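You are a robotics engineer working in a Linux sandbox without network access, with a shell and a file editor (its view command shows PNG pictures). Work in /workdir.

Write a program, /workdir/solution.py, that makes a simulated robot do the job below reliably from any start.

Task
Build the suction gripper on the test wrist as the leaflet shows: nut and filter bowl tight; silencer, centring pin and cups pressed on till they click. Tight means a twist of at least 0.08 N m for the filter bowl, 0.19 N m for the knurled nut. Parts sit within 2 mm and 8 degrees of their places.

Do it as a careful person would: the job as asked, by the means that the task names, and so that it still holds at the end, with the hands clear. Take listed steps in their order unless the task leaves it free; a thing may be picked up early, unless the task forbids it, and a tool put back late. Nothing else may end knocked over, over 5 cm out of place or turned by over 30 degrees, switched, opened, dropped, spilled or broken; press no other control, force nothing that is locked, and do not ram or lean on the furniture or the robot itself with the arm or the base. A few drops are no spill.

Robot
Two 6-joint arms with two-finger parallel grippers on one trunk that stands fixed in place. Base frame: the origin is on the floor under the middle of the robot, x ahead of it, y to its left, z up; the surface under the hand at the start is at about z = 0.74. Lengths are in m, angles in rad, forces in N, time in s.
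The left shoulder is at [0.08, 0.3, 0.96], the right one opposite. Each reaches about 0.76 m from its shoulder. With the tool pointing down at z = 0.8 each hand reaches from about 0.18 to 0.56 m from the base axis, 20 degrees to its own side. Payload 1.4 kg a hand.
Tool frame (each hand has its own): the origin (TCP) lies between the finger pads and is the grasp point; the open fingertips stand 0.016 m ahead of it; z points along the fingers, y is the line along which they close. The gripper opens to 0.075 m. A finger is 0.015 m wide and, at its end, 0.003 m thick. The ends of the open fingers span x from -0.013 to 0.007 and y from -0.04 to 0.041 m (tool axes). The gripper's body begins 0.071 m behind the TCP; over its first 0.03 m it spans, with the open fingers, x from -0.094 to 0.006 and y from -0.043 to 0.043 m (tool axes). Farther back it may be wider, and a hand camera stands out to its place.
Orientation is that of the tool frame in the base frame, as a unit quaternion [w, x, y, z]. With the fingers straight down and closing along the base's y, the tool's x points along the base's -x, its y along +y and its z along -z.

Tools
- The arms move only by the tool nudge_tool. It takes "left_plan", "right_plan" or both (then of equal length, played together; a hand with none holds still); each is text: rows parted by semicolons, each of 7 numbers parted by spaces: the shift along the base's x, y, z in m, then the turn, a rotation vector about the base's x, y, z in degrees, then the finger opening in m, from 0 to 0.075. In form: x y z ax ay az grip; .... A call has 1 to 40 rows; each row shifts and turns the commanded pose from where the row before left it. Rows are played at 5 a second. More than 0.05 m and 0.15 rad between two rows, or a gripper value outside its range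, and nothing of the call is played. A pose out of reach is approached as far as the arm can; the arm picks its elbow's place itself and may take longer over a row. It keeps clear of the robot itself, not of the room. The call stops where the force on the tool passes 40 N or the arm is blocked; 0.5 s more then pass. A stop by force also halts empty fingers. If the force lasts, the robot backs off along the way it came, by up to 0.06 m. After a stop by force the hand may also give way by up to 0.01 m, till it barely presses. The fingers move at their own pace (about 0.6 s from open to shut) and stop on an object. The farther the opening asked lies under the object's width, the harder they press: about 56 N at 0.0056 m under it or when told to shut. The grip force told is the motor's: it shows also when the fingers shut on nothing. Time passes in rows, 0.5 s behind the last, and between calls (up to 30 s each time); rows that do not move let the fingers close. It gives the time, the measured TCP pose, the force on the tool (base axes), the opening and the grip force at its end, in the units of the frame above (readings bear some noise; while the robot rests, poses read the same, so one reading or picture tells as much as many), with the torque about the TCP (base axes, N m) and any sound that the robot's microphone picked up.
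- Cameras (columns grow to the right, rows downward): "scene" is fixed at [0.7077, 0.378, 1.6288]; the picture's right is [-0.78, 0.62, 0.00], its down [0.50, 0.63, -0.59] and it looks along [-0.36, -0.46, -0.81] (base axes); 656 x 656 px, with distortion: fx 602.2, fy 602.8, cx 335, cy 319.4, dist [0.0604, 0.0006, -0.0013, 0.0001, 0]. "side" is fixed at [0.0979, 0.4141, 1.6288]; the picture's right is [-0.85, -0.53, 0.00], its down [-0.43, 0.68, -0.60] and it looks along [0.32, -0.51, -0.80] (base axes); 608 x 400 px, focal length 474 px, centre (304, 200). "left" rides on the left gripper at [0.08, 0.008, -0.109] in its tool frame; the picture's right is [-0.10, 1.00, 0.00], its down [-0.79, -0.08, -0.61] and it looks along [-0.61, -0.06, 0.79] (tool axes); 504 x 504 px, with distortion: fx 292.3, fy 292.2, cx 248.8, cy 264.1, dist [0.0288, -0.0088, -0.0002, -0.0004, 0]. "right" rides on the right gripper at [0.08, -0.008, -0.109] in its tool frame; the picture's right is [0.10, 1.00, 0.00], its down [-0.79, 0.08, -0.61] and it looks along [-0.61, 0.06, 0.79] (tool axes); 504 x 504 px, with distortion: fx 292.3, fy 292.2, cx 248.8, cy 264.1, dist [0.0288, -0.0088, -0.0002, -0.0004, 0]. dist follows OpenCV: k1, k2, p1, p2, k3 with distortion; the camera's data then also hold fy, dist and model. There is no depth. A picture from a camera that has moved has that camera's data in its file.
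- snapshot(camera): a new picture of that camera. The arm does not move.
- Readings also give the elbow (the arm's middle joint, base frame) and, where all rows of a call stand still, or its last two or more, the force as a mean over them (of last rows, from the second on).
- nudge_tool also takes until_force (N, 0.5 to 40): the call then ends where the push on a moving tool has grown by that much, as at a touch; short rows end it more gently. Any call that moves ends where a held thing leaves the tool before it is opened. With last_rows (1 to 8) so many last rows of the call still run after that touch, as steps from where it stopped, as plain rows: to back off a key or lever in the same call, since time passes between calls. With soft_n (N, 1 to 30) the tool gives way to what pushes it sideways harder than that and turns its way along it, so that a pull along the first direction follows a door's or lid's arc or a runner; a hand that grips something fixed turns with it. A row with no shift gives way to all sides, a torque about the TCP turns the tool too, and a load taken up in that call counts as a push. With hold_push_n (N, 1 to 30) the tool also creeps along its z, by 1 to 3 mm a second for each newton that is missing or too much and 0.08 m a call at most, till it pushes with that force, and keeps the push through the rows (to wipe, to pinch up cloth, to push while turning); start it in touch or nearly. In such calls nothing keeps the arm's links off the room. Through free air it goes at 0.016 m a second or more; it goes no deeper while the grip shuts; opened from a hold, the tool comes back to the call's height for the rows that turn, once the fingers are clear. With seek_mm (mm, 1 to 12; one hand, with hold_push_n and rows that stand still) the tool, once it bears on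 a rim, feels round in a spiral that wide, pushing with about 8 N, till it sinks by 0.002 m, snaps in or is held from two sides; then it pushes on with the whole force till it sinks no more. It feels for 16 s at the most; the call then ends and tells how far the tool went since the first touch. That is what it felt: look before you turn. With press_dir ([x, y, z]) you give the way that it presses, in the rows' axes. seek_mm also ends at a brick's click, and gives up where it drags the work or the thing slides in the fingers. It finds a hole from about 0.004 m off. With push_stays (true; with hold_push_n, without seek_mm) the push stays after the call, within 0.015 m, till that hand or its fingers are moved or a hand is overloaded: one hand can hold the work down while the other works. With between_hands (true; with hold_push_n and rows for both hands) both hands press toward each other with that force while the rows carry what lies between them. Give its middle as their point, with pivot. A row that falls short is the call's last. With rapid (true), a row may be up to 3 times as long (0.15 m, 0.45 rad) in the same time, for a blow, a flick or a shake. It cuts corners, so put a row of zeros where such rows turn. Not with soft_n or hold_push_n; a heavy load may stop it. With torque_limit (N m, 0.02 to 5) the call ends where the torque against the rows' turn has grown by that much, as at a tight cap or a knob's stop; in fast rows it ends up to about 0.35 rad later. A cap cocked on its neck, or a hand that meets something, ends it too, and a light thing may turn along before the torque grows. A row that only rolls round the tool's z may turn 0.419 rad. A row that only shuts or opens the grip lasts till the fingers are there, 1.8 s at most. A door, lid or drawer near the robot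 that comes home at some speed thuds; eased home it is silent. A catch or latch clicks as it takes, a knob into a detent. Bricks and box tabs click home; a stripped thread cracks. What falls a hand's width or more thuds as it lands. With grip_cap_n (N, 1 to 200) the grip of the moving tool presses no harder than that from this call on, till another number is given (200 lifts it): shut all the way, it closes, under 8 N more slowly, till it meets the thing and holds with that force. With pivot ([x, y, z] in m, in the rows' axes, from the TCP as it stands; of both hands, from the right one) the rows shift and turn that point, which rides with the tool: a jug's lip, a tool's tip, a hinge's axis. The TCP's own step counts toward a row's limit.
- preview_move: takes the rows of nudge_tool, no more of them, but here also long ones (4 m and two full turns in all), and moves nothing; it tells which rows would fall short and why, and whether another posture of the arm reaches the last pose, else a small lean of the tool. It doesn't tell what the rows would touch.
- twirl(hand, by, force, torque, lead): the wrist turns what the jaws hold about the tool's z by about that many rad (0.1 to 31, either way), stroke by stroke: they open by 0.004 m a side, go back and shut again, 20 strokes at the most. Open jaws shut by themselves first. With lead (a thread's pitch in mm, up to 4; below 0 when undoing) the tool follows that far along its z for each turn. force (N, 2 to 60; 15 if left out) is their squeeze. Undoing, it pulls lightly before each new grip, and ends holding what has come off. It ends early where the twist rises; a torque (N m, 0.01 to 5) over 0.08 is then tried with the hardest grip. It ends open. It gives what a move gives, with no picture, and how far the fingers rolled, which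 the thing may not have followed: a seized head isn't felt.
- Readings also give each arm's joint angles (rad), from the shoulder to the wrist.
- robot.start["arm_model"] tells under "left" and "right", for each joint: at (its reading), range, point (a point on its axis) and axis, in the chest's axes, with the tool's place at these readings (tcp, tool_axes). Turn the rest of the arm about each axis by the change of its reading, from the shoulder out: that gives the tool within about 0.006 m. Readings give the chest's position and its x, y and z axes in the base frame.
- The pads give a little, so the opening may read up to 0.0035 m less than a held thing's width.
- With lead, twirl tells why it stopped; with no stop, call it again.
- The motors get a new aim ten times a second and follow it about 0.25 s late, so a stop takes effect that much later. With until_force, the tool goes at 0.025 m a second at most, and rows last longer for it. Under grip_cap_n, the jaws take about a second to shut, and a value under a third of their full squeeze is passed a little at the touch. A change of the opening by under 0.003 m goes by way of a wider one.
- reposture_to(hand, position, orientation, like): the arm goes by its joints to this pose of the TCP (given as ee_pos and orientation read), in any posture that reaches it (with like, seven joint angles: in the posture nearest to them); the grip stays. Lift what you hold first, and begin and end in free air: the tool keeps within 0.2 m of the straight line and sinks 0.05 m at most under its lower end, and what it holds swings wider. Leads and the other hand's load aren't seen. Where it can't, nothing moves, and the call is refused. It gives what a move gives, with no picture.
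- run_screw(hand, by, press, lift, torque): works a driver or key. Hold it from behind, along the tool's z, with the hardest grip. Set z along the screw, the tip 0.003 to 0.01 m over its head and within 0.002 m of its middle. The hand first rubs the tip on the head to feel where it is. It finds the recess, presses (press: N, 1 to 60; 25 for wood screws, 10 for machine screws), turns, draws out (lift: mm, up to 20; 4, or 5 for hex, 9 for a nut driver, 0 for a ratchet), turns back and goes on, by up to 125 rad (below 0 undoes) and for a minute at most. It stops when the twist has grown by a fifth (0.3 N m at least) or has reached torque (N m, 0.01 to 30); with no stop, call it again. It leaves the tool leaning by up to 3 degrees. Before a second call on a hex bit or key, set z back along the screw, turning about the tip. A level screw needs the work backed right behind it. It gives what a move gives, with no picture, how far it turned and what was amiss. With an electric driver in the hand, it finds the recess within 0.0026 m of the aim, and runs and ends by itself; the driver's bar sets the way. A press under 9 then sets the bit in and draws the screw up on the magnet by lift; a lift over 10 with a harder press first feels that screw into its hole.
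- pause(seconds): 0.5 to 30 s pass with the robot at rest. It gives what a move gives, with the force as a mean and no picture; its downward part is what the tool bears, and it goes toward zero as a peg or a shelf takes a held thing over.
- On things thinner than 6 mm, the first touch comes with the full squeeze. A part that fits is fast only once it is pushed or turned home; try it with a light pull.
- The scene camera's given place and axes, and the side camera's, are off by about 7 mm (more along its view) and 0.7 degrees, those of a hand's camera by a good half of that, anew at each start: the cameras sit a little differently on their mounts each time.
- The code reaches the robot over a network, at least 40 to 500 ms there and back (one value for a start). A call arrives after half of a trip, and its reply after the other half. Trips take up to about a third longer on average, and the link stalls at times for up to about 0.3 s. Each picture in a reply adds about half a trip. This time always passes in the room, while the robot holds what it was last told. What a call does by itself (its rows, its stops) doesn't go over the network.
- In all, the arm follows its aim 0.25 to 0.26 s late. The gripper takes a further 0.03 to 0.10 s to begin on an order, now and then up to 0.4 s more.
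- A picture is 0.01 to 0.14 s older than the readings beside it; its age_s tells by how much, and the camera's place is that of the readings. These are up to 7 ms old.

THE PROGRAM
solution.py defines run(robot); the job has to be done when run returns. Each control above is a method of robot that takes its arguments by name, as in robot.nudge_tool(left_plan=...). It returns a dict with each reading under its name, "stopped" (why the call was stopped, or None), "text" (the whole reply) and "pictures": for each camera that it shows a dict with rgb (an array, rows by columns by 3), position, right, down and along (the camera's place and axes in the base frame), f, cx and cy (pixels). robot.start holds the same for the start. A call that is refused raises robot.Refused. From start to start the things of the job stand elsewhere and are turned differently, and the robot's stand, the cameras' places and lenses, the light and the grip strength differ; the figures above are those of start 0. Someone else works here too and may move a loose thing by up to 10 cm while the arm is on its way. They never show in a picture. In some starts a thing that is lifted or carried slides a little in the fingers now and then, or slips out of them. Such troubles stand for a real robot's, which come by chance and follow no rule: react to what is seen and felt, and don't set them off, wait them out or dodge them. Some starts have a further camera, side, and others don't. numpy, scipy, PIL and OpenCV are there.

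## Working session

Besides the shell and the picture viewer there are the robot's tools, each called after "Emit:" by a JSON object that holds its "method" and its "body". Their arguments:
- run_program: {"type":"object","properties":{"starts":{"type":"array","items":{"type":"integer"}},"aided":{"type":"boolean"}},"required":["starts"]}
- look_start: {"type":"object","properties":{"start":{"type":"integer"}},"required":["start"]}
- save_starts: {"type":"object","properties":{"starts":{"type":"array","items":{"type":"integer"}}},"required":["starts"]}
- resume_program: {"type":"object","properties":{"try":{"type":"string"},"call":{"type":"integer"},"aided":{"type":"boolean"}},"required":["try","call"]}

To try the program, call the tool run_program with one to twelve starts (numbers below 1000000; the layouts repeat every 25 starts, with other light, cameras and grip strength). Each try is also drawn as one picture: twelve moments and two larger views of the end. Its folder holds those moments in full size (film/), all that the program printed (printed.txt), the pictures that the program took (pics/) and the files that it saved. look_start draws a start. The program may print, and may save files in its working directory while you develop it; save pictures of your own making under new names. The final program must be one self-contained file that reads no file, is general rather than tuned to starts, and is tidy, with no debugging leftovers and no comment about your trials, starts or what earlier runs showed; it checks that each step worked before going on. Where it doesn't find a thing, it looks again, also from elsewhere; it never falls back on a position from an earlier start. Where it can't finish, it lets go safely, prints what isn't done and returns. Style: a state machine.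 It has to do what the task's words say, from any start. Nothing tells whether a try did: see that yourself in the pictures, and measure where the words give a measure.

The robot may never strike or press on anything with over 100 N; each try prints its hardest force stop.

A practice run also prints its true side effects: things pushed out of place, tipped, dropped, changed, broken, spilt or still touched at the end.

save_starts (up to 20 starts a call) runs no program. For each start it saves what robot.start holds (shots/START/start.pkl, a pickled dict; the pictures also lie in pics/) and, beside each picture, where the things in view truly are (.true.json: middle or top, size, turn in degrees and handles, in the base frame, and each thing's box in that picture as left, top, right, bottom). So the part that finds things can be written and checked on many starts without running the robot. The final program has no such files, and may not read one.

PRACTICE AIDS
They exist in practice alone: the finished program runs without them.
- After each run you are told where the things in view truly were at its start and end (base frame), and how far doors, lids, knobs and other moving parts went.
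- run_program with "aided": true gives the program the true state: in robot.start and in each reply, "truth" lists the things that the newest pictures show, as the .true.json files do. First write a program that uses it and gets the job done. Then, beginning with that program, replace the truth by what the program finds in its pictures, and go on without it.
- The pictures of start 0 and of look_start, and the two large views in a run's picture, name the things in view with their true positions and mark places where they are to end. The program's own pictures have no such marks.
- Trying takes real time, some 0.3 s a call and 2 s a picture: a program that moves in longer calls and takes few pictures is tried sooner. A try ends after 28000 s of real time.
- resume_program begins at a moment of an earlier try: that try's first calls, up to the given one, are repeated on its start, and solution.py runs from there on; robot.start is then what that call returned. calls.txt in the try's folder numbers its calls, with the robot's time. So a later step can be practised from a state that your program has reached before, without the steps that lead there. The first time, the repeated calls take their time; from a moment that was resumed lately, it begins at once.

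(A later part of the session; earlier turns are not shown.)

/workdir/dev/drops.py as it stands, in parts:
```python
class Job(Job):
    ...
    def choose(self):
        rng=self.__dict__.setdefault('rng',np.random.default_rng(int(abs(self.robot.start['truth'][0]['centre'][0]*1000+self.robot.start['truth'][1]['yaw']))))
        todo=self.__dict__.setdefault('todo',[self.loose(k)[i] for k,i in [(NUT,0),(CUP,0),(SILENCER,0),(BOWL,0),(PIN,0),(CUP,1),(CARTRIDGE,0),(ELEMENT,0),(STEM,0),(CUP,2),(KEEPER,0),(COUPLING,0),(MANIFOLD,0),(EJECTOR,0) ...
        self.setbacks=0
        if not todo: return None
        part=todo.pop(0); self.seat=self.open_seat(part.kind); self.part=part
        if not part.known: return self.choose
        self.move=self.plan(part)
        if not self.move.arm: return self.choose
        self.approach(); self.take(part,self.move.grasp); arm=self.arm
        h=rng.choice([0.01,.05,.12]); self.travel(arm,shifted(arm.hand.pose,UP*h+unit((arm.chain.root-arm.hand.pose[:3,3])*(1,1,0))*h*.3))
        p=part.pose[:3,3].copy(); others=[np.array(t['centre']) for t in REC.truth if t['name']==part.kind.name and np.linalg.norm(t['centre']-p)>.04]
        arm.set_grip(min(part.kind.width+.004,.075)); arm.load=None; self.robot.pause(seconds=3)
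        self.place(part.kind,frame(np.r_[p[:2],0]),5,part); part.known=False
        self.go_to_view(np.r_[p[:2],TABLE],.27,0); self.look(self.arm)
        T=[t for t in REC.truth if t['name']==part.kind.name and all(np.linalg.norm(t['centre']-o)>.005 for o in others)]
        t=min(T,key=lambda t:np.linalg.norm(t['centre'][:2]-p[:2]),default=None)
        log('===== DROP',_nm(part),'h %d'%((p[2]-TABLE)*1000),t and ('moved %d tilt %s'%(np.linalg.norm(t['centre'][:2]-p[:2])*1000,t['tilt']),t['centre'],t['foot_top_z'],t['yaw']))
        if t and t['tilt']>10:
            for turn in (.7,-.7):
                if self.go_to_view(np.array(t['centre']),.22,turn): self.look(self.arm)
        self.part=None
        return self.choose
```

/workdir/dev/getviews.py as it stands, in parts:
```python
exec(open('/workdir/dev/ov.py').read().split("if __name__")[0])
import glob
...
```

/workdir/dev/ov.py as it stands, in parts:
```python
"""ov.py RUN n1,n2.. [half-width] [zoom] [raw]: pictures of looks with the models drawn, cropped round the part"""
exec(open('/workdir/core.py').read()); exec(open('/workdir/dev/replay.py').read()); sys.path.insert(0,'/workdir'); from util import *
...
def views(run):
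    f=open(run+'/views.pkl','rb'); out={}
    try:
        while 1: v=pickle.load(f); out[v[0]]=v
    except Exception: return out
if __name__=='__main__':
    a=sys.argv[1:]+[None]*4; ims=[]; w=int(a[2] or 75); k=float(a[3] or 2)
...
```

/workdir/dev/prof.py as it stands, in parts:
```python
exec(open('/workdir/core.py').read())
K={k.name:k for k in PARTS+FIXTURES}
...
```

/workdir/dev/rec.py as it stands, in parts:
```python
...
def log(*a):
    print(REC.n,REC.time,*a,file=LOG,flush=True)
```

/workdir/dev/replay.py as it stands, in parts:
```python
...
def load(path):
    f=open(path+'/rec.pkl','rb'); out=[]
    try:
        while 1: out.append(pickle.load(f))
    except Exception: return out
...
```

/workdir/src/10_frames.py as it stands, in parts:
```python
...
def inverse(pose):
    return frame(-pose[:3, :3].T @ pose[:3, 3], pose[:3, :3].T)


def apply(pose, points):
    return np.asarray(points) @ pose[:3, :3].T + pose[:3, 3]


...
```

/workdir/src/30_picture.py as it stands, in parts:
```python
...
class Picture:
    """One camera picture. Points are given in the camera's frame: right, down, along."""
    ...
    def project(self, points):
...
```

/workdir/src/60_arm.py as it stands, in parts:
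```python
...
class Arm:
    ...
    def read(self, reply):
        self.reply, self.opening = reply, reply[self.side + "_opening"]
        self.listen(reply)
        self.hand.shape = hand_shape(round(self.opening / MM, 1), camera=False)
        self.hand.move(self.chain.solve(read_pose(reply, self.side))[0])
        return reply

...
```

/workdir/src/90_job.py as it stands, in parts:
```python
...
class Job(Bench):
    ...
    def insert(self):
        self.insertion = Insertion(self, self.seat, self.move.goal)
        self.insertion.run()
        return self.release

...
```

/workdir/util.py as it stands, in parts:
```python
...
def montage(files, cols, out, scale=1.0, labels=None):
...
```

Emit:
{"method": "run_program", "body": {"starts": [53,58,60,61,62,63], "aided": true}}

```text
start 53: the program ran to its end; ended at 553 s after 282 calls; force stops 0; side effects: none; picture: runs/025_start53/film.png
truly, at the start (base frame, m): coupling middle [0.609, 0.022, 0.749], turned 33.0 degrees; ejector body middle [0.465, 0.205, 0.762], turned -101.0 degrees; nozzle cartridge middle [0.387, -0.188, 0.755], turned 73.0 degrees; filter element middle [0.571, -0.217, 0.75], turned 127.0 degrees; manifold middle [0.305, 0.25, 0.746], turned 64.0 degrees; keeper plate middle [0.463, 0.059, 0.744], turned 114.0 degrees; cup stem middle [0.424, -0.32, 0.762], turned 97.0 degrees; cup stem middle [0.59, -0.109, 0.762], turned 139.0 degrees; cup stem middle [0.355, -0.34, 0.762], turned -6.0 degrees; cup stem middle [0.381, -0.393, 0.762], turned 118.0 degrees; silencer middle [0.432, -0.273, 0.754], turned -121.0 degrees; filter bowl middle [0.614, -0.323, 0.757], turned 32.0 degrees; knurled nut middle [0.373, -0.077, 0.751], turned -90.0 degrees;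 centring pin middle [0.365, -0.262, 0.752], turned -13.0 degrees; suction cup middle [0.35, 0.015, 0.751], turned 157.0 degrees; suction cup middle [0.707, -0.423, 0.751], turned -97.0 degrees
truly, at the end (base frame, m): coupling middle [0.573, 0.043, 0.749], turned 33.0 degrees; ejector body middle [0.445, 0.209, 0.762], turned -99.0 degrees; nozzle cartridge middle [0.358, -0.226, 0.746], turned 14.0 degrees; filter element middle [0.595, -0.205, 0.748], turned 106.0 degrees; manifold middle [0.288, 0.249, 0.746], turned 65.0 degrees; keeper plate middle [0.455, 0.053, 0.744], turned 114.0 degrees; cup stem middle [0.424, -0.32, 0.762], turned 97.0 degrees; cup stem middle [0.59, -0.109, 0.762], turned 139.0 degrees; cup stem middle [0.398, -0.346, 0.747], turned 117.0 degrees; cup stem middle [0.381, -0.393, 0.762], turned 118.0 degrees; silencer middle [0.427, -0.274, 0.754], turned -121.0 degrees; filter bowl middle [0.594, -0.323, 0.755], turned 88.0 degrees; knurled nut middle [0.357, -0.089, 0.751], turned -90.0 degrees; centring pin middle [0.396, -0.257, 0.748], turned -82.0 degrees; suction cup middle [0.35, 0.015, 0.751], turned 157.0 degrees; suction cup middle [0.695, -0.421, 0.751], turned -98.0 degrees
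calls 282 sim 552.8 cpu 112

start 58: the program ran to its end; ended at 664 s after 296 calls; force stops 0; side effects: none; picture: runs/025_start58/film.png
truly, at the start (base frame, m): coupling middle [0.295, 0.145, 0.749], turned -125.0 degrees; ejector body middle [0.467, 0.1, 0.762], turned -53.0 degrees; nozzle cartridge middle [0.286, -0.441, 0.755], turned 179.0 degrees; filter element middle [0.581, -0.439, 0.75], turned 134.0 degrees; manifold middle [0.345, 0.032, 0.746], turned 177.0 degrees; keeper plate middle [0.313, -0.069, 0.744], turned -154.0 degrees; cup stem middle [0.402, -0.462, 0.762], turned 55.0 degrees; cup stem middle [0.315, -0.373, 0.762], turned -11.0 degrees; cup stem middle [0.337, -0.247, 0.762], turned -1.0 degrees; cup stem middle [0.581, -0.271, 0.762], turned -14.0 degrees; silencer middle [0.39, -0.035, 0.754], turned 153.0 degrees; filter bowl middle [0.49, -0.09, 0.757], turned -165.0 degrees; knurled nut middle [0.456, -0.345, 0.751], turned -52.0 degrees; centring pin middle [0.264, -0.251, 0.752], turned 87.0 degrees; suction cup middle [0.344, -0.157, 0.751], turned -137.0 degrees; suction cup middle [0.263, -0.183, 0.751], turned -45.0 degrees
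truly, at the end (base frame, m): coupling middle [0.285, 0.152, 0.749], turned -125.0 degrees; ejector body middle [0.467, 0.101, 0.762], turned -54.0 degrees; nozzle cartridge middle [0.314, -0.455, 0.746], turned -118.0 degrees; filter element middle [0.571, -0.436, 0.75], turned 133.0 degrees; manifold middle [0.339, 0.025, 0.746], turned 177.0 degrees; keeper plate middle [0.276, -0.1, 0.744], turned -151.0 degrees; cup stem middle [0.402, -0.462, 0.762], turned 55.0 degrees; cup stem middle [0.315, -0.373, 0.762], turned -11.0 degrees; cup stem middle [0.271, -0.277, 0.747], turned -72.0 degrees; cup stem middle [0.581, -0.271, 0.762], turned -14.0 degrees; silencer middle [0.389, -0.069, 0.75], turned -32.0 degrees; filter bowl middle [0.361, -0.135, 0.754], turned -143.0 degrees; knurled nut middle [0.347, -0.302, 0.751], turned 175.0 degrees; centring pin middle [0.319, -0.173, 0.748], turned 143.0 degrees; suction cup middle [0.343, -0.157, 0.751], turned -136.0 degrees; suction cup middle [0.242, -0.176, 0.753], turned -19.0 degrees
calls 296 sim 663.9 cpu 100

start 60: the program ran to its end; ended at 525 s after 271 calls; force stops 0; side effects: none; picture: runs/025_start60/film.png
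truly, at the start (base frame, m): coupling middle [0.417, -0.012, 0.749], turned 47.0 degrees; ejector body middle [0.528, -0.198, 0.762], turned 167.0 degrees; nozzle cartridge middle [0.604, -0.377, 0.755], turned 71.0 degrees; filter element middle [0.33, -0.376, 0.75], turned 56.0 degrees; manifold middle [0.537, 0.035, 0.746], turned 80.0 degrees; keeper plate middle [0.575, -0.097, 0.744], turned 0.0 degrees; cup stem middle [0.578, -0.306, 0.762], turned -91.0 degrees; cup stem middle [0.437, -0.618, 0.762], turned -46.0 degrees; cup stem middle [0.273, -0.228, 0.762], turned -158.0 degrees; cup stem middle [0.266, -0.416, 0.762], turned 152.0 degrees; silencer middle [0.458, -0.456, 0.754], turned 50.0 degrees; filter bowl middle [0.372, -0.563, 0.757], turned -35.0 degrees; knurled nut middle [0.355, -0.088, 0.751], turned -153.0 degrees; centring pin middle [0.317, -0.573, 0.752], turned 160.0 degrees; suction cup middle [0.376, -0.349, 0.751], turned 107.0 degrees; suction cup middle [0.549, -0.378, 0.751], turned 110.0 degrees
truly, at the end (base frame, m): coupling middle [0.446, 0.022, 0.75], turned -136.0 degrees; ejector body middle [0.49, -0.215, 0.762], turned 165.0 degrees; nozzle cartridge middle [0.604, -0.377, 0.755], turned 71.0 degrees; filter element middle [0.394, -0.406, 0.75], turned 58.0 degrees; manifold middle [0.537, 0.033, 0.746], turned 81.0 degrees; keeper plate middle [0.562, -0.101, 0.744], turned -2.0 degrees; cup stem middle [0.651, -0.265, 0.747], turned 13.0 degrees; cup stem middle [0.437, -0.618, 0.762], turned -46.0 degrees; cup stem middle [0.273, -0.228, 0.762], turned -158.0 degrees; cup stem middle [0.266, -0.416, 0.762], turned 152.0 degrees; silencer middle [0.428, -0.445, 0.754], turned 50.0 degrees; filter bowl middle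 [0.365, -0.55, 0.755], turned -118.0 degrees; knurled nut middle [0.335, -0.102, 0.753], turned 125.0 degrees; centring pin middle [0.327, -0.6, 0.748], turned -153.0 degrees; suction cup middle [0.364, -0.348, 0.751], turned 107.0 degrees; suction cup middle [0.535, -0.375, 0.751], turned 109.0 degrees
calls 271 sim 524.4 cpu 108

start 61: the program ran to its end; ended at 546 s after 272 calls; force stops 0; side effects: vg nut was dropped, not set down; vg body was dropped, not set down; vg keeper was dropped, not set down; vg manifold was dropped, not set down; picture: runs/025_start61/film.png
truly, at the start (base frame, m): coupling middle [0.594, 0.154, 0.749], turned -159.0 degrees; ejector body middle [0.332, 0.231, 0.762], turned 174.0 degrees; nozzle cartridge middle [0.269, -0.208, 0.755], turned 92.0 degrees; filter element middle [0.574, -0.167, 0.75], turned -133.0 degrees; manifold middle [0.314, -0.122, 0.746], turned 13.0 degrees; keeper plate middle [0.476, 0.176, 0.744], turned -54.0 degrees; cup stem middle [0.466, 0.057, 0.762], turned -100.0 degrees; cup stem middle [0.592, -0.02, 0.762], turned -123.0 degrees; cup stem middle [0.322, -0.23, 0.762], turned 34.0 degrees; cup stem middle [0.362, -0.298, 0.762], turned 165.0 degrees; silencer middle [0.53, 0.002, 0.754], turned 70.0 degrees; filter bowl middle [0.635, -0.26, 0.757], turned 8.0 degrees; knurled nut middle [0.507, 0.075, 0.751], turned 81.0 degrees; centring pin middle [0.632, -0.342, 0.752], turned -131.0 degrees; suction cup middle [0.373, 0.064, 0.751], turned 78.0 degrees; suction cup middle [0.46, 0.005, 0.751], turned 22.0 degrees
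truly, at the end (base frame, m): coupling middle [0.588, 0.154, 0.749], turned -160.0 degrees; ejector body middle [0.291, 0.13, 0.762], turned 164.0 degrees; nozzle cartridge middle [0.234, -0.222, 0.746], turned 104.0 degrees; filter element middle [0.549, -0.17, 0.748], turned -89.0 degrees; manifold middle [0.286, -0.142, 0.746], turned 13.0 degrees; keeper plate middle [0.455, 0.148, 0.744], turned -54.0 degrees; cup stem middle [0.424, 0.084, 0.747], turned -125.0 degrees; cup stem middle [0.644, -0.022, 0.747], turned 61.0 degrees; cup stem middle [0.322, -0.23, 0.762], turned 34.0 degrees; cup stem middle [0.362, -0.298, 0.762], turned 165.0 degrees; silencer middle [0.614, -0.049, 0.75], turned -12.0 degrees; filter bowl middle [0.378, -0.141, 0.755], turned 140.0 degrees; knurled nut middle [0.573, -0.039, 0.751], turned 88.0 degrees; centring pin middle [0.549, -0.383, 0.752], turned -130.0 degrees; suction cup middle [0.356, 0.043, 0.751], turned 79.0 degrees; suction cup middle [0.46, 0.005, 0.751], turned 22.0 degrees
calls 272 sim 545.5 cpu 93

start 62: the program ran to its end; ended at 693 s after 376 calls; force stops 0; side effects: none; picture: runs/025_start62/film.png
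truly, at the start (base frame, m): coupling middle [0.6, 0.058, 0.749], turned -173.0 degrees; ejector body middle [0.418, 0.126, 0.762], turned -128.0 degrees; nozzle cartridge middle [0.546, -0.15, 0.755], turned 66.0 degrees; filter element middle [0.252, -0.328, 0.75], turned -79.0 degrees; manifold middle [0.419, 0.303, 0.746], turned -133.0 degrees; keeper plate middle [0.625, 0.233, 0.744], turned 44.0 degrees; cup stem middle [0.487, -0.3, 0.762], turned -142.0 degrees; cup stem middle [0.592, -0.038, 0.762], turned -118.0 degrees; cup stem middle [0.591, -0.195, 0.762], turned -156.0 degrees; cup stem middle [0.412, -0.322, 0.762], turned -155.0 degrees; silencer middle [0.418, -0.281, 0.754], turned -161.0 degrees; filter bowl middle [0.469, -0.12, 0.757], turned 96.0 degrees; knurled nut middle [0.275, 0.009, 0.751], turned 172.0 degrees; centring pin middle [0.392, -0.197, 0.752], turned -178.0 degrees; suction cup middle [0.323, -0.145, 0.751], turned 51.0 degrees; suction cup middle [0.336, 0.009, 0.751], turned -7.0 degrees
truly, at the end (base frame, m): coupling middle [0.583, 0.065, 0.749], turned -174.0 degrees; ejector body middle [0.417, 0.119, 0.762], turned -127.0 degrees; nozzle cartridge middle [0.551, -0.15, 0.746], turned 89.0 degrees; filter element middle [0.316, -0.32, 0.75], turned -84.0 degrees; manifold middle [0.388, 0.297, 0.746], turned -124.0 degrees; keeper plate middle [0.593, 0.232, 0.744], turned 44.0 degrees; cup stem middle [0.441, -0.291, 0.747], turned -100.0 degrees; cup stem middle [0.592, -0.038, 0.762], turned -118.0 degrees; cup stem middle [0.591, -0.195, 0.762], turned -156.0 degrees; cup stem middle [0.412, -0.322, 0.762], turned -155.0 degrees; silencer middle [0.39, -0.205, 0.75], turned 111.0 degrees; filter bowl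 middle [0.42, -0.076, 0.755], turned -180.0 degrees; knurled nut middle [0.221, 0.014, 0.751], turned -1.0 degrees; centring pin middle [0.382, -0.172, 0.748], turned 175.0 degrees; suction cup middle [0.323, -0.145, 0.751], turned 51.0 degrees; suction cup middle [0.372, 0.014, 0.751], turned -137.0 degrees
calls 376 sim 692.4 cpu 182

start 63: the program ran to its end; ended at 647 s after 323 calls; force stops 0; side effects: none; picture: runs/025_start63/film.png
truly, at the start (base frame, m): coupling middle [0.334, -0.071, 0.749], turned -134.0 degrees; ejector body middle [0.36, 0.186, 0.762], turned -7.0 degrees; nozzle cartridge middle [0.598, 0.025, 0.755], turned 131.0 degrees; filter element middle [0.61, -0.059, 0.75], turned 135.0 degrees; manifold middle [0.353, 0.338, 0.746], turned 105.0 degrees; keeper plate middle [0.552, 0.187, 0.744], turned -80.0 degrees; cup stem middle [0.239, -0.194, 0.762], turned -121.0 degrees; cup stem middle [0.402, -0.214, 0.762], turned -143.0 degrees; cup stem middle [0.464, -0.162, 0.762], turned 18.0 degrees; cup stem middle [0.576, -0.274, 0.762], turned -4.0 degrees; silencer middle [0.245, 0.133, 0.754], turned -93.0 degrees; filter bowl middle [0.3, -0.262, 0.757], turned -171.0 degrees; knurled nut middle [0.46, 0.312, 0.751], turned 52.0 degrees; centring pin middle [0.679, -0.313, 0.752], turned -161.0 degrees; suction cup middle [0.406, -0.003, 0.751], turned 12.0 degrees; suction cup middle [0.358, -0.178, 0.751], turned 105.0 degrees
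truly, at the end (base frame, m): coupling middle [0.327, -0.059, 0.749], turned -134.0 degrees; ejector body middle [0.348, 0.19, 0.762], turned -8.0 degrees; nozzle cartridge middle [0.54, 0.105, 0.746], turned -149.0 degrees; filter element middle [0.585, -0.068, 0.748], turned 106.0 degrees; manifold middle [0.355, 0.34, 0.746], turned 106.0 degrees; keeper plate middle [0.601, 0.21, 0.744], turned -73.0 degrees; cup stem middle [0.25, -0.17, 0.747], turned 62.0 degrees; cup stem middle [0.402, -0.214, 0.762], turned -143.0 degrees; cup stem middle [0.464, -0.162, 0.762], turned 18.0 degrees; cup stem middle [0.576, -0.274, 0.762], turned -4.0 degrees; silencer middle [0.227, 0.071, 0.754], turned 64.0 degrees; filter bowl middle [0.317, -0.248, 0.755], turned 126.0 degrees; knurled nut middle [0.41, 0.304, 0.751], turned 99.0 degrees; centring pin middle [0.722, -0.311, 0.748], turned -71.0 degrees; suction cup middle [0.395, -0.013, 0.751], turned 13.0 degrees; suction cup middle [0.358, -0.178, 0.751], turned 105.0 degrees
calls 323 sim 645.9 cpu 92
```

```bash
cd /workdir && for s in 53 58 60 61 62 63; do echo == $s; grep -E "DROP|TROUBLE|BUG" runs/025_start$s/log.txt | sed 's/===== //; s/np.float64//g' | cut -c1-130; done
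```

```text
== 53
72 147.1 DROP nut h 73 ('moved 0 tilt 0', [0.357, -0.089, 0.751], [0.74, 0.762], -90.0)
86 171.4 DROP cup h 147 None
100 196.0 DROP sile h 34 ('moved 4 tilt 0', [0.427, -0.274, 0.754], [0.74, 0.768], -121.0)
119 228.3 DROP bowl h 28 ('moved 15 tilt 90', [0.594, -0.323, 0.755], [0.734, 0.775], 88.0)
140 266.5 DROP pin h 81 ('moved 44 tilt 90', [0.396, -0.257, 0.748], [0.738, 0.757], -82.0)
158 311.6 DROP cart h 151 ('moved 25 tilt 90', [0.358, -0.226, 0.746], [0.738, 0.754], 14.0)
176 342.4 DROP elem h 139 ('moved 62 tilt 90', [0.595, -0.205, 0.748], [0.738, 0.757], 106.0)
197 378.7 DROP stem h 43 ('moved 45 tilt 95', [0.398, -0.346, 0.747], [0.736, 0.758], 117.0)
216 411.4 DROP cup h 69 ('moved 0 tilt 0', [0.695, -0.421, 0.751], [0.74, 0.762], -98.0)
233 441.7 DROP plat h 39 ('moved 2 tilt 0', [0.455, 0.053, 0.744], [0.74, 0.748], 114.0)
254 492.0 DROP coup h 141 ('moved 1 tilt 0', [0.573, 0.043, 0.749], [0.74, 0.759], 33.0)
268 520.4 DROP mani h 81 ('moved 2 tilt 0', [0.288, 0.249, 0.746], [0.74, 0.752], 65.0)
282 552.8 DROP body h 71 ('moved 2 tilt 0', [0.445, 0.209, 0.762], [0.74, 0.784], -99.0)
== 58
87 204.4 DROP nut h 146 ('moved 85 tilt 180', [0.347, -0.302, 0.751], [0.74, 0.762], 175.0)
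105 243.3 DROP cup h 39 None
120 273.1 DROP sile h 77 ('moved 24 tilt 90', [0.389, -0.069, 0.75], [0.737, 0.763], -32.0)
138 308.5 DROP bowl h 152 ('moved 107 tilt 90', [0.361, -0.135, 0.754], [0.737, 0.772], -143.0)
156 350.8 DROP pin h 82 ('moved 104 tilt 90', [0.319, -0.173, 0.748], [0.737, 0.758], 143.0)
174 392.3 DROP cup h 81 ('moved 17 tilt 76', [0.242, -0.176, 0.753], [0.734, 0.771], -19.0)
192 432.2 DROP cart h 147 ('moved 67 tilt 90', [0.314, -0.455, 0.746], [0.738, 0.754], -118.0)
213 473.1 DROP elem h 29 ('moved 5 tilt 0', [0.571, -0.436, 0.75], [0.74, 0.76], 133.0)
227 501.2 DROP stem h 82 ('moved 58 tilt 95', [0.271, -0.277, 0.747], [0.735, 0.759], -72.0)
245 541.5 DROP plat h 148 ('moved 10 tilt 0', [0.276, -0.1, 0.744], [0.74, 0.748], -151.0)
262 590.8 DROP coup h 83 ('moved 4 tilt 0', [0.285, 0.152, 0.749], [0.74, 0.759], -125.0)
279 627.9 DROP mani h 35 ('moved 2 tilt 0', [0.339, 0.025, 0.746], [0.74, 0.752], 177.0)
294 659.9 TROUBLE stopped in row 1 (left hand): the held thing left the tool; the commanded pose is now the measured one
== 60
76 154.3 DROP nut h 38 ('moved 20 tilt 90', [0.335, -0.102, 0.753], [0.739, 0.767], 125.0)
82 166.1 TROUBLE the suction cup isn't where it was
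99 195.9 DROP sile h 145 ('moved 0 tilt 0', [0.428, -0.445, 0.754], [0.74, 0.768], 50.0)
113 219.8 DROP bowl h 152 ('moved 24 tilt 90', [0.365, -0.55, 0.755], [0.738, 0.771], -118.0)
132 251.6 DROP pin h 81 ('moved 42 tilt 90', [0.327, -0.6, 0.748], [0.737, 0.758], -153.0)
150 282.7 DROP cup h 82 ('moved 0 tilt 0', [0.364, -0.348, 0.751], [0.74, 0.762], 107.0)
161 303.2 TROUBLE the hand doesn't get down to the nozzle cartridge
177 331.9 DROP elem h 153 ('moved 107 tilt 0', [0.394, -0.406, 0.75], [0.74, 0.76], 58.0)
191 360.5 DROP stem h 67 ('moved 107 tilt 95', [0.651, -0.265, 0.747], [0.734, 0.76], 13.0)
210 397.0 DROP cup h 78 ('moved 1 tilt 0', [0.535, -0.375, 0.751], [0.74, 0.762], 109.0)
224 420.9 DROP plat h 82 ('moved 0 tilt 0', [0.562, -0.101, 0.744], [0.74, 0.748], -2.0)
238 466.4 DROP coup h 84 ('moved 54 tilt 165', [0.446, 0.022, 0.75], [0.733, 0.766], -136.0)
256 497.1 DROP mani h 38 ('moved 1 tilt 0', [0.537, 0.033, 0.746], [0.74, 0.752], 81.0)
271 524.4 DROP body h 150 ('moved 6 tilt 0', [0.49, -0.215, 0.762], [0.74, 0.784], 165.0)
== 61
82 174.5 DROP nut h 142 ('moved 129 tilt 0', [0.573, -0.039, 0.751], [0.74, 0.762], 88.0)
98 202.5 DROP cup h 160 ('moved 0 tilt 0', [0.356, 0.043, 0.751], [0.74, 0.762], 79.0)
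114 233.1 DROP bowl h 148 ('moved 251 tilt 90', [0.376, -0.139, 0.755], [0.734, 0.775], 140.0)
132 265.4 DROP pin h 148 ('moved 59 tilt 0', [0.549, -0.383, 0.752], [0.74, 0.764], -130.0)
147 291.2 DROP cup h 49 None
161 319.2 DROP cart h 153 ('moved 3 tilt 90', [0.234, -0.222, 0.746], [0.739, 0.753], 104.0)
182 360.5 DROP elem h 22 ('moved 13 tilt 90', [0.549, -0.17, 0.748], [0.737, 0.758], -89.0)
200 391.6 DROP cup h 149 None
215 421.5 DROP plat h 134 ('moved 3 tilt 0', [0.455, 0.148, 0.744], [0.74, 0.748], -54.0)
235 470.7 DROP coup h 35 ('moved 1 tilt 0', [0.588, 0.154, 0.749], [0.74, 0.759], -160.0)
255 510.1 DROP mani h 152 ('moved 2 tilt 0', [0.286, -0.142, 0.746], [0.74, 0.752], 13.0)
272 545.5 DROP body h 142 ('moved 3 tilt 0', [0.291, 0.13, 0.762], [0.74, 0.784], 164.0)
== 62
140 283.6 DROP nut h 40 ('moved 53 tilt 180', [0.221, 0.014, 0.751], [0.74, 0.762], -1.0)
161 320.8 DROP cup h 80 ('moved 45 tilt 180', [0.372, 0.014, 0.751], [0.74, 0.762], -137.0)
179 348.2 DROP sile h 81 ('moved 15 tilt 90', [0.421, -0.279, 0.75], [0.738, 0.762], -83.0)
197 377.5 DROP bowl h 74 ('moved 61 tilt 90', [0.42, -0.076, 0.755], [0.735, 0.775], -180.0)
215 405.4 DROP pin h 80 ('moved 29 tilt 90', [0.382, -0.172, 0.748], [0.739, 0.756], 175.0)
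235 438.0 DROP cup h 149 None
249 458.6 DROP cart h 30 ('moved 15 tilt 90', [0.551, -0.15, 0.746], [0.738, 0.755], 89.0)
268 490.0 DROP elem h 43 ('moved 61 tilt 180', [0.316, -0.32, 0.75], [0.74, 0.76], -84.0)
287 519.4 DROP stem h 72 ('moved 32 tilt 95', [0.441, -0.291, 0.747], [0.734, 0.76], -100.0)
306 552.7 DROP cup h 151 None
325 587.9 DROP plat h 146 ('moved 4 tilt 0', [0.593, 0.232, 0.744], [0.74, 0.748], 44.0)
344 635.0 DROP coup h 77 ('moved 1 tilt 0', [0.583, 0.065, 0.749], [0.74, 0.759], -174.0)
359 662.0 DROP mani h 153 ('moved 6 tilt 0', [0.388, 0.297, 0.746], [0.74, 0.752], -124.0)
376 692.4 DROP body h 28 ('moved 1 tilt 0', [0.417, 0.119, 0.762], [0.74, 0.784], -127.0)
== 63
87 179.8 DROP nut h 79 ('moved 38 tilt 180', [0.41, 0.304, 0.751], [0.74, 0.762], 99.0)
111 226.2 DROP cup h 76 ('moved 0 tilt 0', [0.395, -0.013, 0.751], [0.74, 0.762], 13.0)
128 260.2 DROP sile h 78 ('moved 45 tilt 180', [0.227, 0.071, 0.754], [0.74, 0.768], 64.0)
150 306.6 DROP bowl h 39 ('moved 24 tilt 90', [0.317, -0.248, 0.755], [0.735, 0.774], 126.0)
169 346.3 DROP pin h 17 ('moved 49 tilt 90', [0.722, -0.311, 0.748], [0.737, 0.758], -71.0)
187 380.2 DROP cup h 84 None
207 419.7 DROP cart h 67 ('moved 88 tilt 90', [0.54, 0.105, 0.746], [0.739, 0.753], -149.0)
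229 462.3 DROP elem h 16 ('moved 12 tilt 90', [0.585, -0.068, 0.748], [0.737, 0.758], 106.0)
248 501.4 DROP stem h 38 ('moved 33 tilt 95', [0.25, -0.17, 0.747], [0.737, 0.757], 62.0)
266 535.1 DROP cup h 144 None
271 544.6 TROUBLE the keeper plate isn't where it was
291 585.9 DROP coup h 81 ('moved 1 tilt 0', [0.327, -0.059, 0.749], [0.74, 0.759], -134.0)
307 616.2 DROP mani h 39 ('moved 4 tilt 0', [0.355, 0.34, 0.746], [0.74, 0.752], 106.0)
323 645.9 DROP body h 80 ('moved 1 tilt 0', [0.348, 0.19, 0.762], [0.74, 0.784], -8.0)
```

```bash
cd /workdir && cat dev/replay.py util.py core.py && cat > dev/getdrops.py <<'EOF'
"""collect the pictures of dropped parts with truth -> v/drops.pkl"""
exec(open('/workdir/dev/ov.py').read().split("if __name__")[0])
import re,ast
out=[]
for run in sys.argv[1:]:
    C=load(run); V=views(run)
    L=[l for l in open(run+'/log.txt') if '===== DROP' in l]
    for l in L:
        n=int(l.split()[0]); nm=l.split()[4]
        if l.strip().endswith('None'): continue
        t=ast.literal_eval(l[l.index('('):]); tilt=int(t[0].split()[-1])
        name=[k for k in K if k.split()[-1][:4]==nm][0]
        ns=sorted(m for m in V if m>=n)[:3 if tilt>10 else 1]
        for m in ns:
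            _,side,op,cam,hand,things=V[m]
            T=[x for x in C[m][2].get('truth',[]) if x['name']==name and np.linalg.norm(np.array(x['centre'])-t[1])<.06]
            T=min(T,key=lambda x:np.linalg.norm(np.array(x['centre'])-t[1])) if T else None
            out.append(dict(run=run,n=m,name=name,tilt=tilt,truth=T,centre=t[1],pic=C[m][2]['pictures'][side],cam=cam,hand=hand,op=op,things=things,alltruth=C[m][2].get('truth')))
pickle.dump(out,open('v/drops.pkl','wb')); print(len(out)); print(out[5]['truth'])
EOF
export OMP_NUM_THREADS=1 OPENBLAS_NUM_THREADS=1; python dev/getdrops.py runs/025_start*
```

```text
import pickle,sys,os
def load(path):
    f=open(path+'/rec.pkl','rb'); out=[]
    try:
        while 1: out.append(pickle.load(f))
    except Exception: return out
class End(BaseException): pass
class Replay:
    replay=True
    class Refused(Exception): pass
    def __init__(s,path,upto=10**9):
        s.calls=load(path); s.start=s.calls[0][2]; s.n=0; s.time=0; s.truth=s.start.get('truth'); s.upto=upto
    def __getattr__(s,name):
        def call(**k):
            if s.n+1>=min(len(s.calls),s.upto+1): raise End('end')
            if s.calls[s.n+1][0]!=name: raise End(f'diverged at {s.n+1}')
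            s.n+=1; r=s.calls[s.n][2]; s.time=r.get('time',s.time); s.truth=r.get('truth',s.truth); return r
        return call
import cv2, numpy as np
def montage(files, cols, out, scale=1.0, labels=None):
    ims=[cv2.imread(f) if isinstance(f,str) else f for f in files]
    ims=[cv2.resize(i,None,fx=scale,fy=scale,interpolation=cv2.INTER_CUBIC if scale>1 else cv2.INTER_AREA) for i in ims]
    h=max(i.shape[0] for i in ims); w=max(i.shape[1] for i in ims)
    rows=(len(ims)+cols-1)//cols
    M=np.zeros((rows*h,cols*w,3),np.uint8)
    for k,i in enumerate(ims):
        r,c=divmod(k,cols); M[r*h:r*h+i.shape[0],c*w:c*w+i.shape[1]]=i
        if labels: cv2.putText(M,str(labels[k]),(c*w+3,r*h+14),0,0.5,(0,0,255),1)
    cv2.imwrite(out,M)
def plot(series,w=420,h=260,title='',dots=False):
    im=np.full((h,w,3),255,np.uint8)
    xs=np.concatenate([np.asarray(s[0],float) for s in series]); ys=np.concatenate([np.asarray(s[1],float) for s in series])
    x0,x1,y0,y1=np.nanmin(xs),np.nanmax(xs),np.nanmin(ys),np.nanmax(ys); x1+=1e-9;y1+=1e-9
    cols=[(0,0,220),(0,150,0),(220,0,0),(0,150,200),(180,0,180),(90,90,90),(200,160,0)]
    f=lambda x,y:(int(45+(x-x0)/(x1-x0)*(w-55)),int(h-20-(y-y0)/(y1-y0)*(h-40)))
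    if y0<0<y1: cv2.line(im,f(x0,0),f(x1,0),(200,200,200))
    for k,s in enumerate(series):
        P=[f(x,y) for x,y in zip(s[0],s[1]) if np.isfinite(x+y)]
        if not dots: cv2.polylines(im,[np.array(P)],False,cols[k%7],1,cv2.LINE_AA)
        for p in P: cv2.circle(im,p,2 if dots else 1,cols[k%7],-1)
    for t,p in (('%.3g'%y1,(0,22)),('%.3g'%y0,(0,h-20)),('%.3g'%x0,(40,h-5)),('%.3g'%x1,(w-45,h-5)),(title,(60,12))): cv2.putText(im,t,p,0,0.4,(0,0,0),1,cv2.LINE_AA)
    return im
import glob as _g, pickle, json, sys, time
for _f in sorted(_g.glob('/workdir/src/[0-9]*.py')): exec(compile(open(_f).read(),_f,'exec'),globals())
np.set_printoptions(precision=3,suppress=True,linewidth=170)
def draw(pic,pose,bodies,screens=(),im=None,k=3,col=(0,255,0)):
    if im is None: im=cv2.resize(pic.rgb[...,::-1],None,fx=k,fy=k,interpolation=cv2.INTER_CUBIC)
    P,T,W=visible_edges(pic,pose,bodies,screens)
    for u in pic.project(apply(pose,P[W>0])): cv2.circle(im,tuple(np.round(((u+.5)*k-.5)*8).astype(int)),6,col,-1,cv2.LINE_AA,3)
    return im
def crop(im,uv,w,k=3):
    return cv2.getRectSubPix(im,(2*w*k,2*w*k),(float(round(uv[0]*k))+.5,float(round(uv[1]*k))+.5))[::-1,::-1].copy()
138
{'name': 'centring pin', 'centre': [0.396, -0.257, 0.748], 'size': [0.015, 0.015, 0.024], 'yaw': -82.0, 'tilt': 90, 'foot_top_z': [0.738, 0.757]}
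```

```bash
cd /workdir && cat > dev/showdrops.py <<'EOF'
exec(open('/workdir/core.py').read()); sys.path.insert(0,'/workdir'); from util import *
D=pickle.load(open('v/drops.pkl','rb'))
names=sys.argv[1].split(','); w=int(sys.argv[2]); k=float(sys.argv[3]); ims=[]
for i,d in enumerate(D):
    if not any(n in d['name'] for n in names) or d['tilt']<10 and len(sys.argv)<5: continue
    pic=Picture(d['pic']); c=(d['truth'] or d)['centre']; uv=pic.project(apply(inverse(d['cam']),np.array(c)))
    im=cv2.resize(pic.rgb[...,::-1],None,fx=k,fy=k,interpolation=cv2.INTER_CUBIC)
    im=cv2.getRectSubPix(im,(int(2*w*k),)*2,(float(round(uv[0]*k)),float(round(uv[1]*k))))[::-1,::-1].copy(); cv2.putText(im,'%d t%d'%(i,d['tilt']),(2,12),0,.45,(0,0,255)); ims.append(im)
montage(ims,max(1,min(len(ims),int(1750/(2*w*k)))),'v/a.png')
EOF
export OMP_NUM_THREADS=1 OPENBLAS_NUM_THREADS=1; python dev/showdrops.py silencer,bowl 36 4
```

```text
(no output)
```

View /workdir/v/a.png

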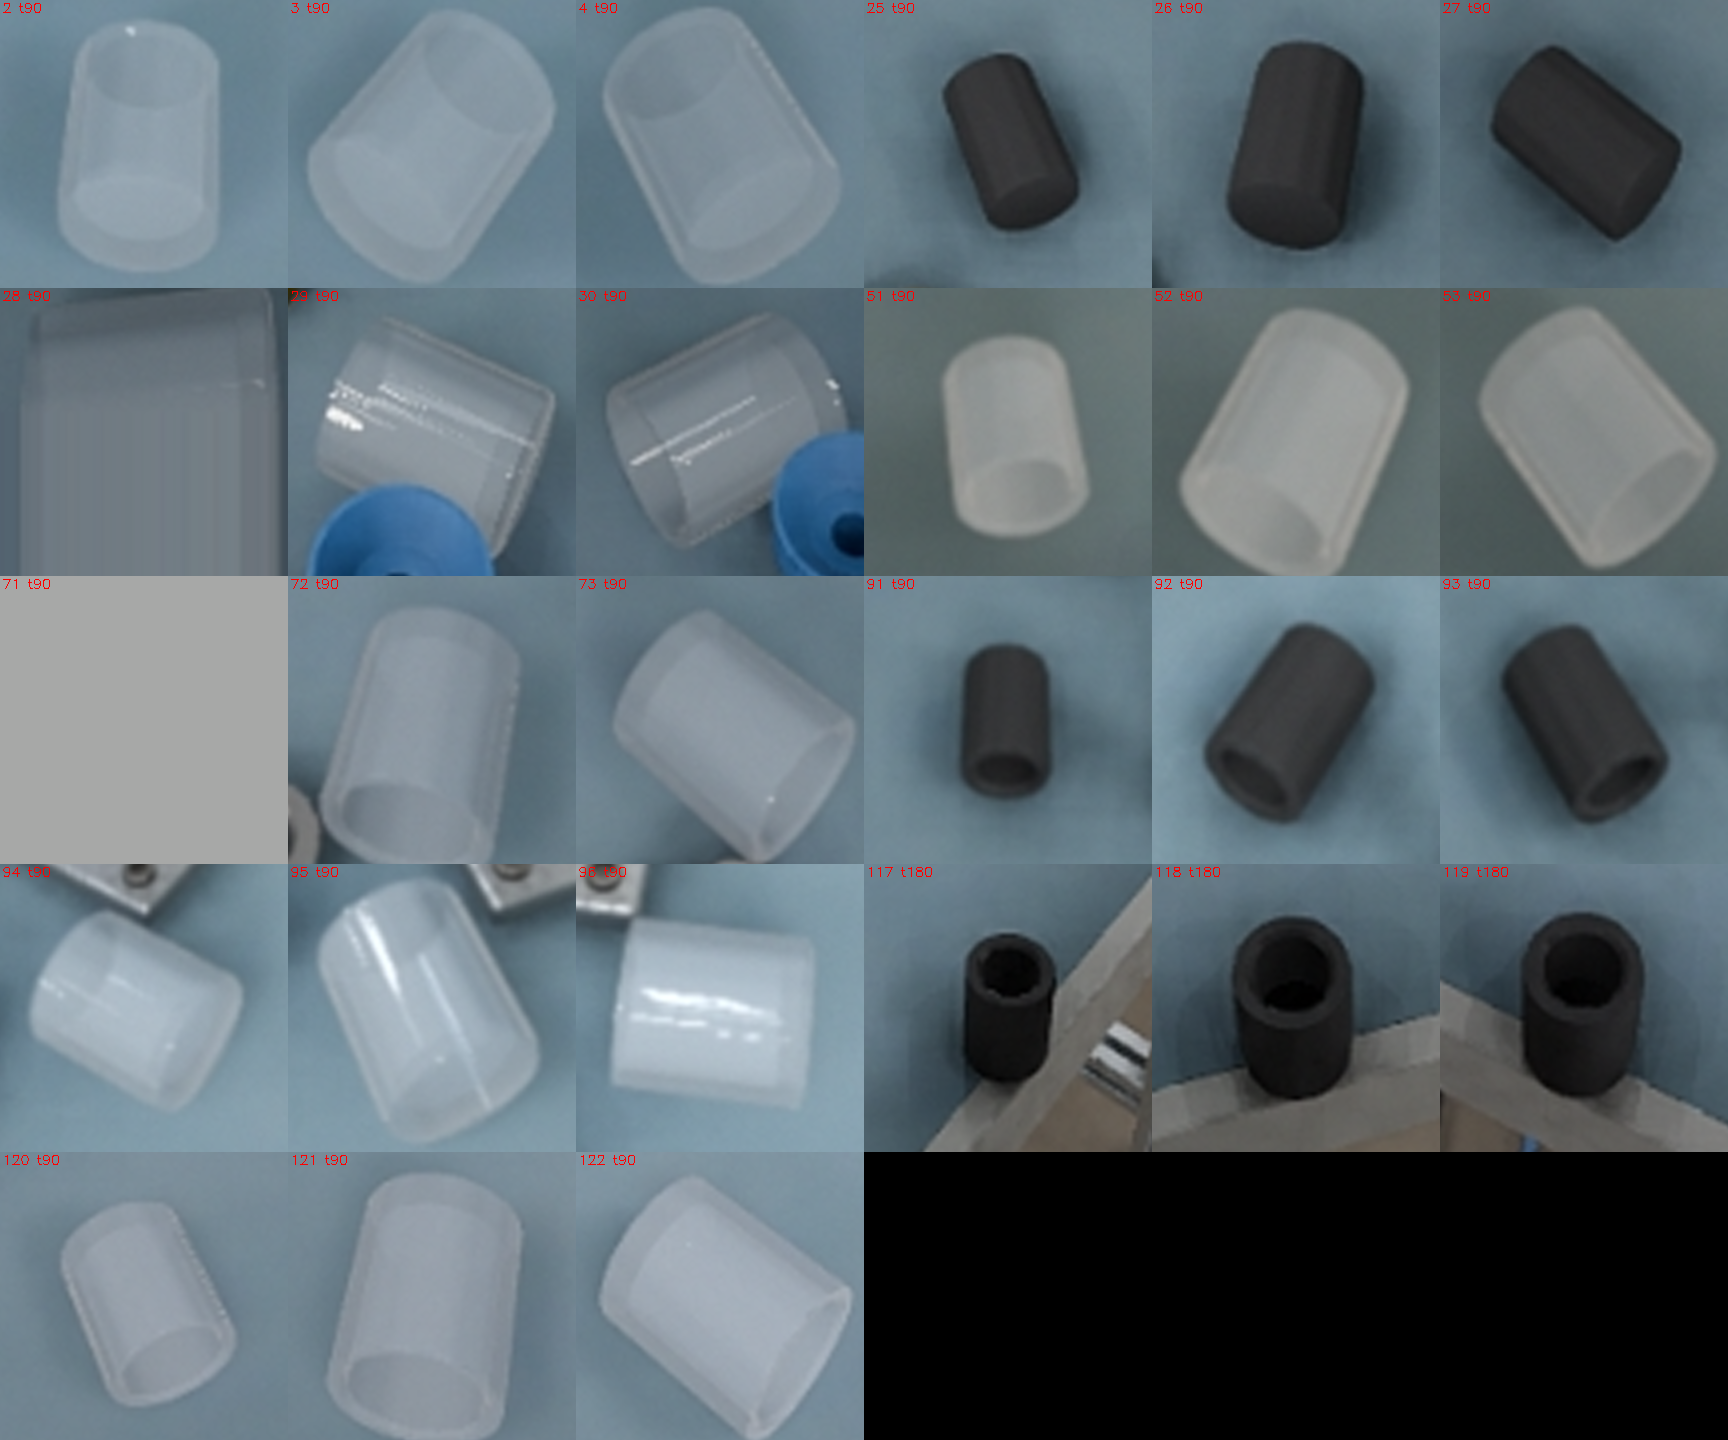

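```bash
cd /workdir && export OMP_NUM_THREADS=1 OPENBLAS_NUM_THREADS=1; python dev/showdrops.py nut,cup,coupling,pin,element,cartridge 32 2.7
```

```text
(no output)
```

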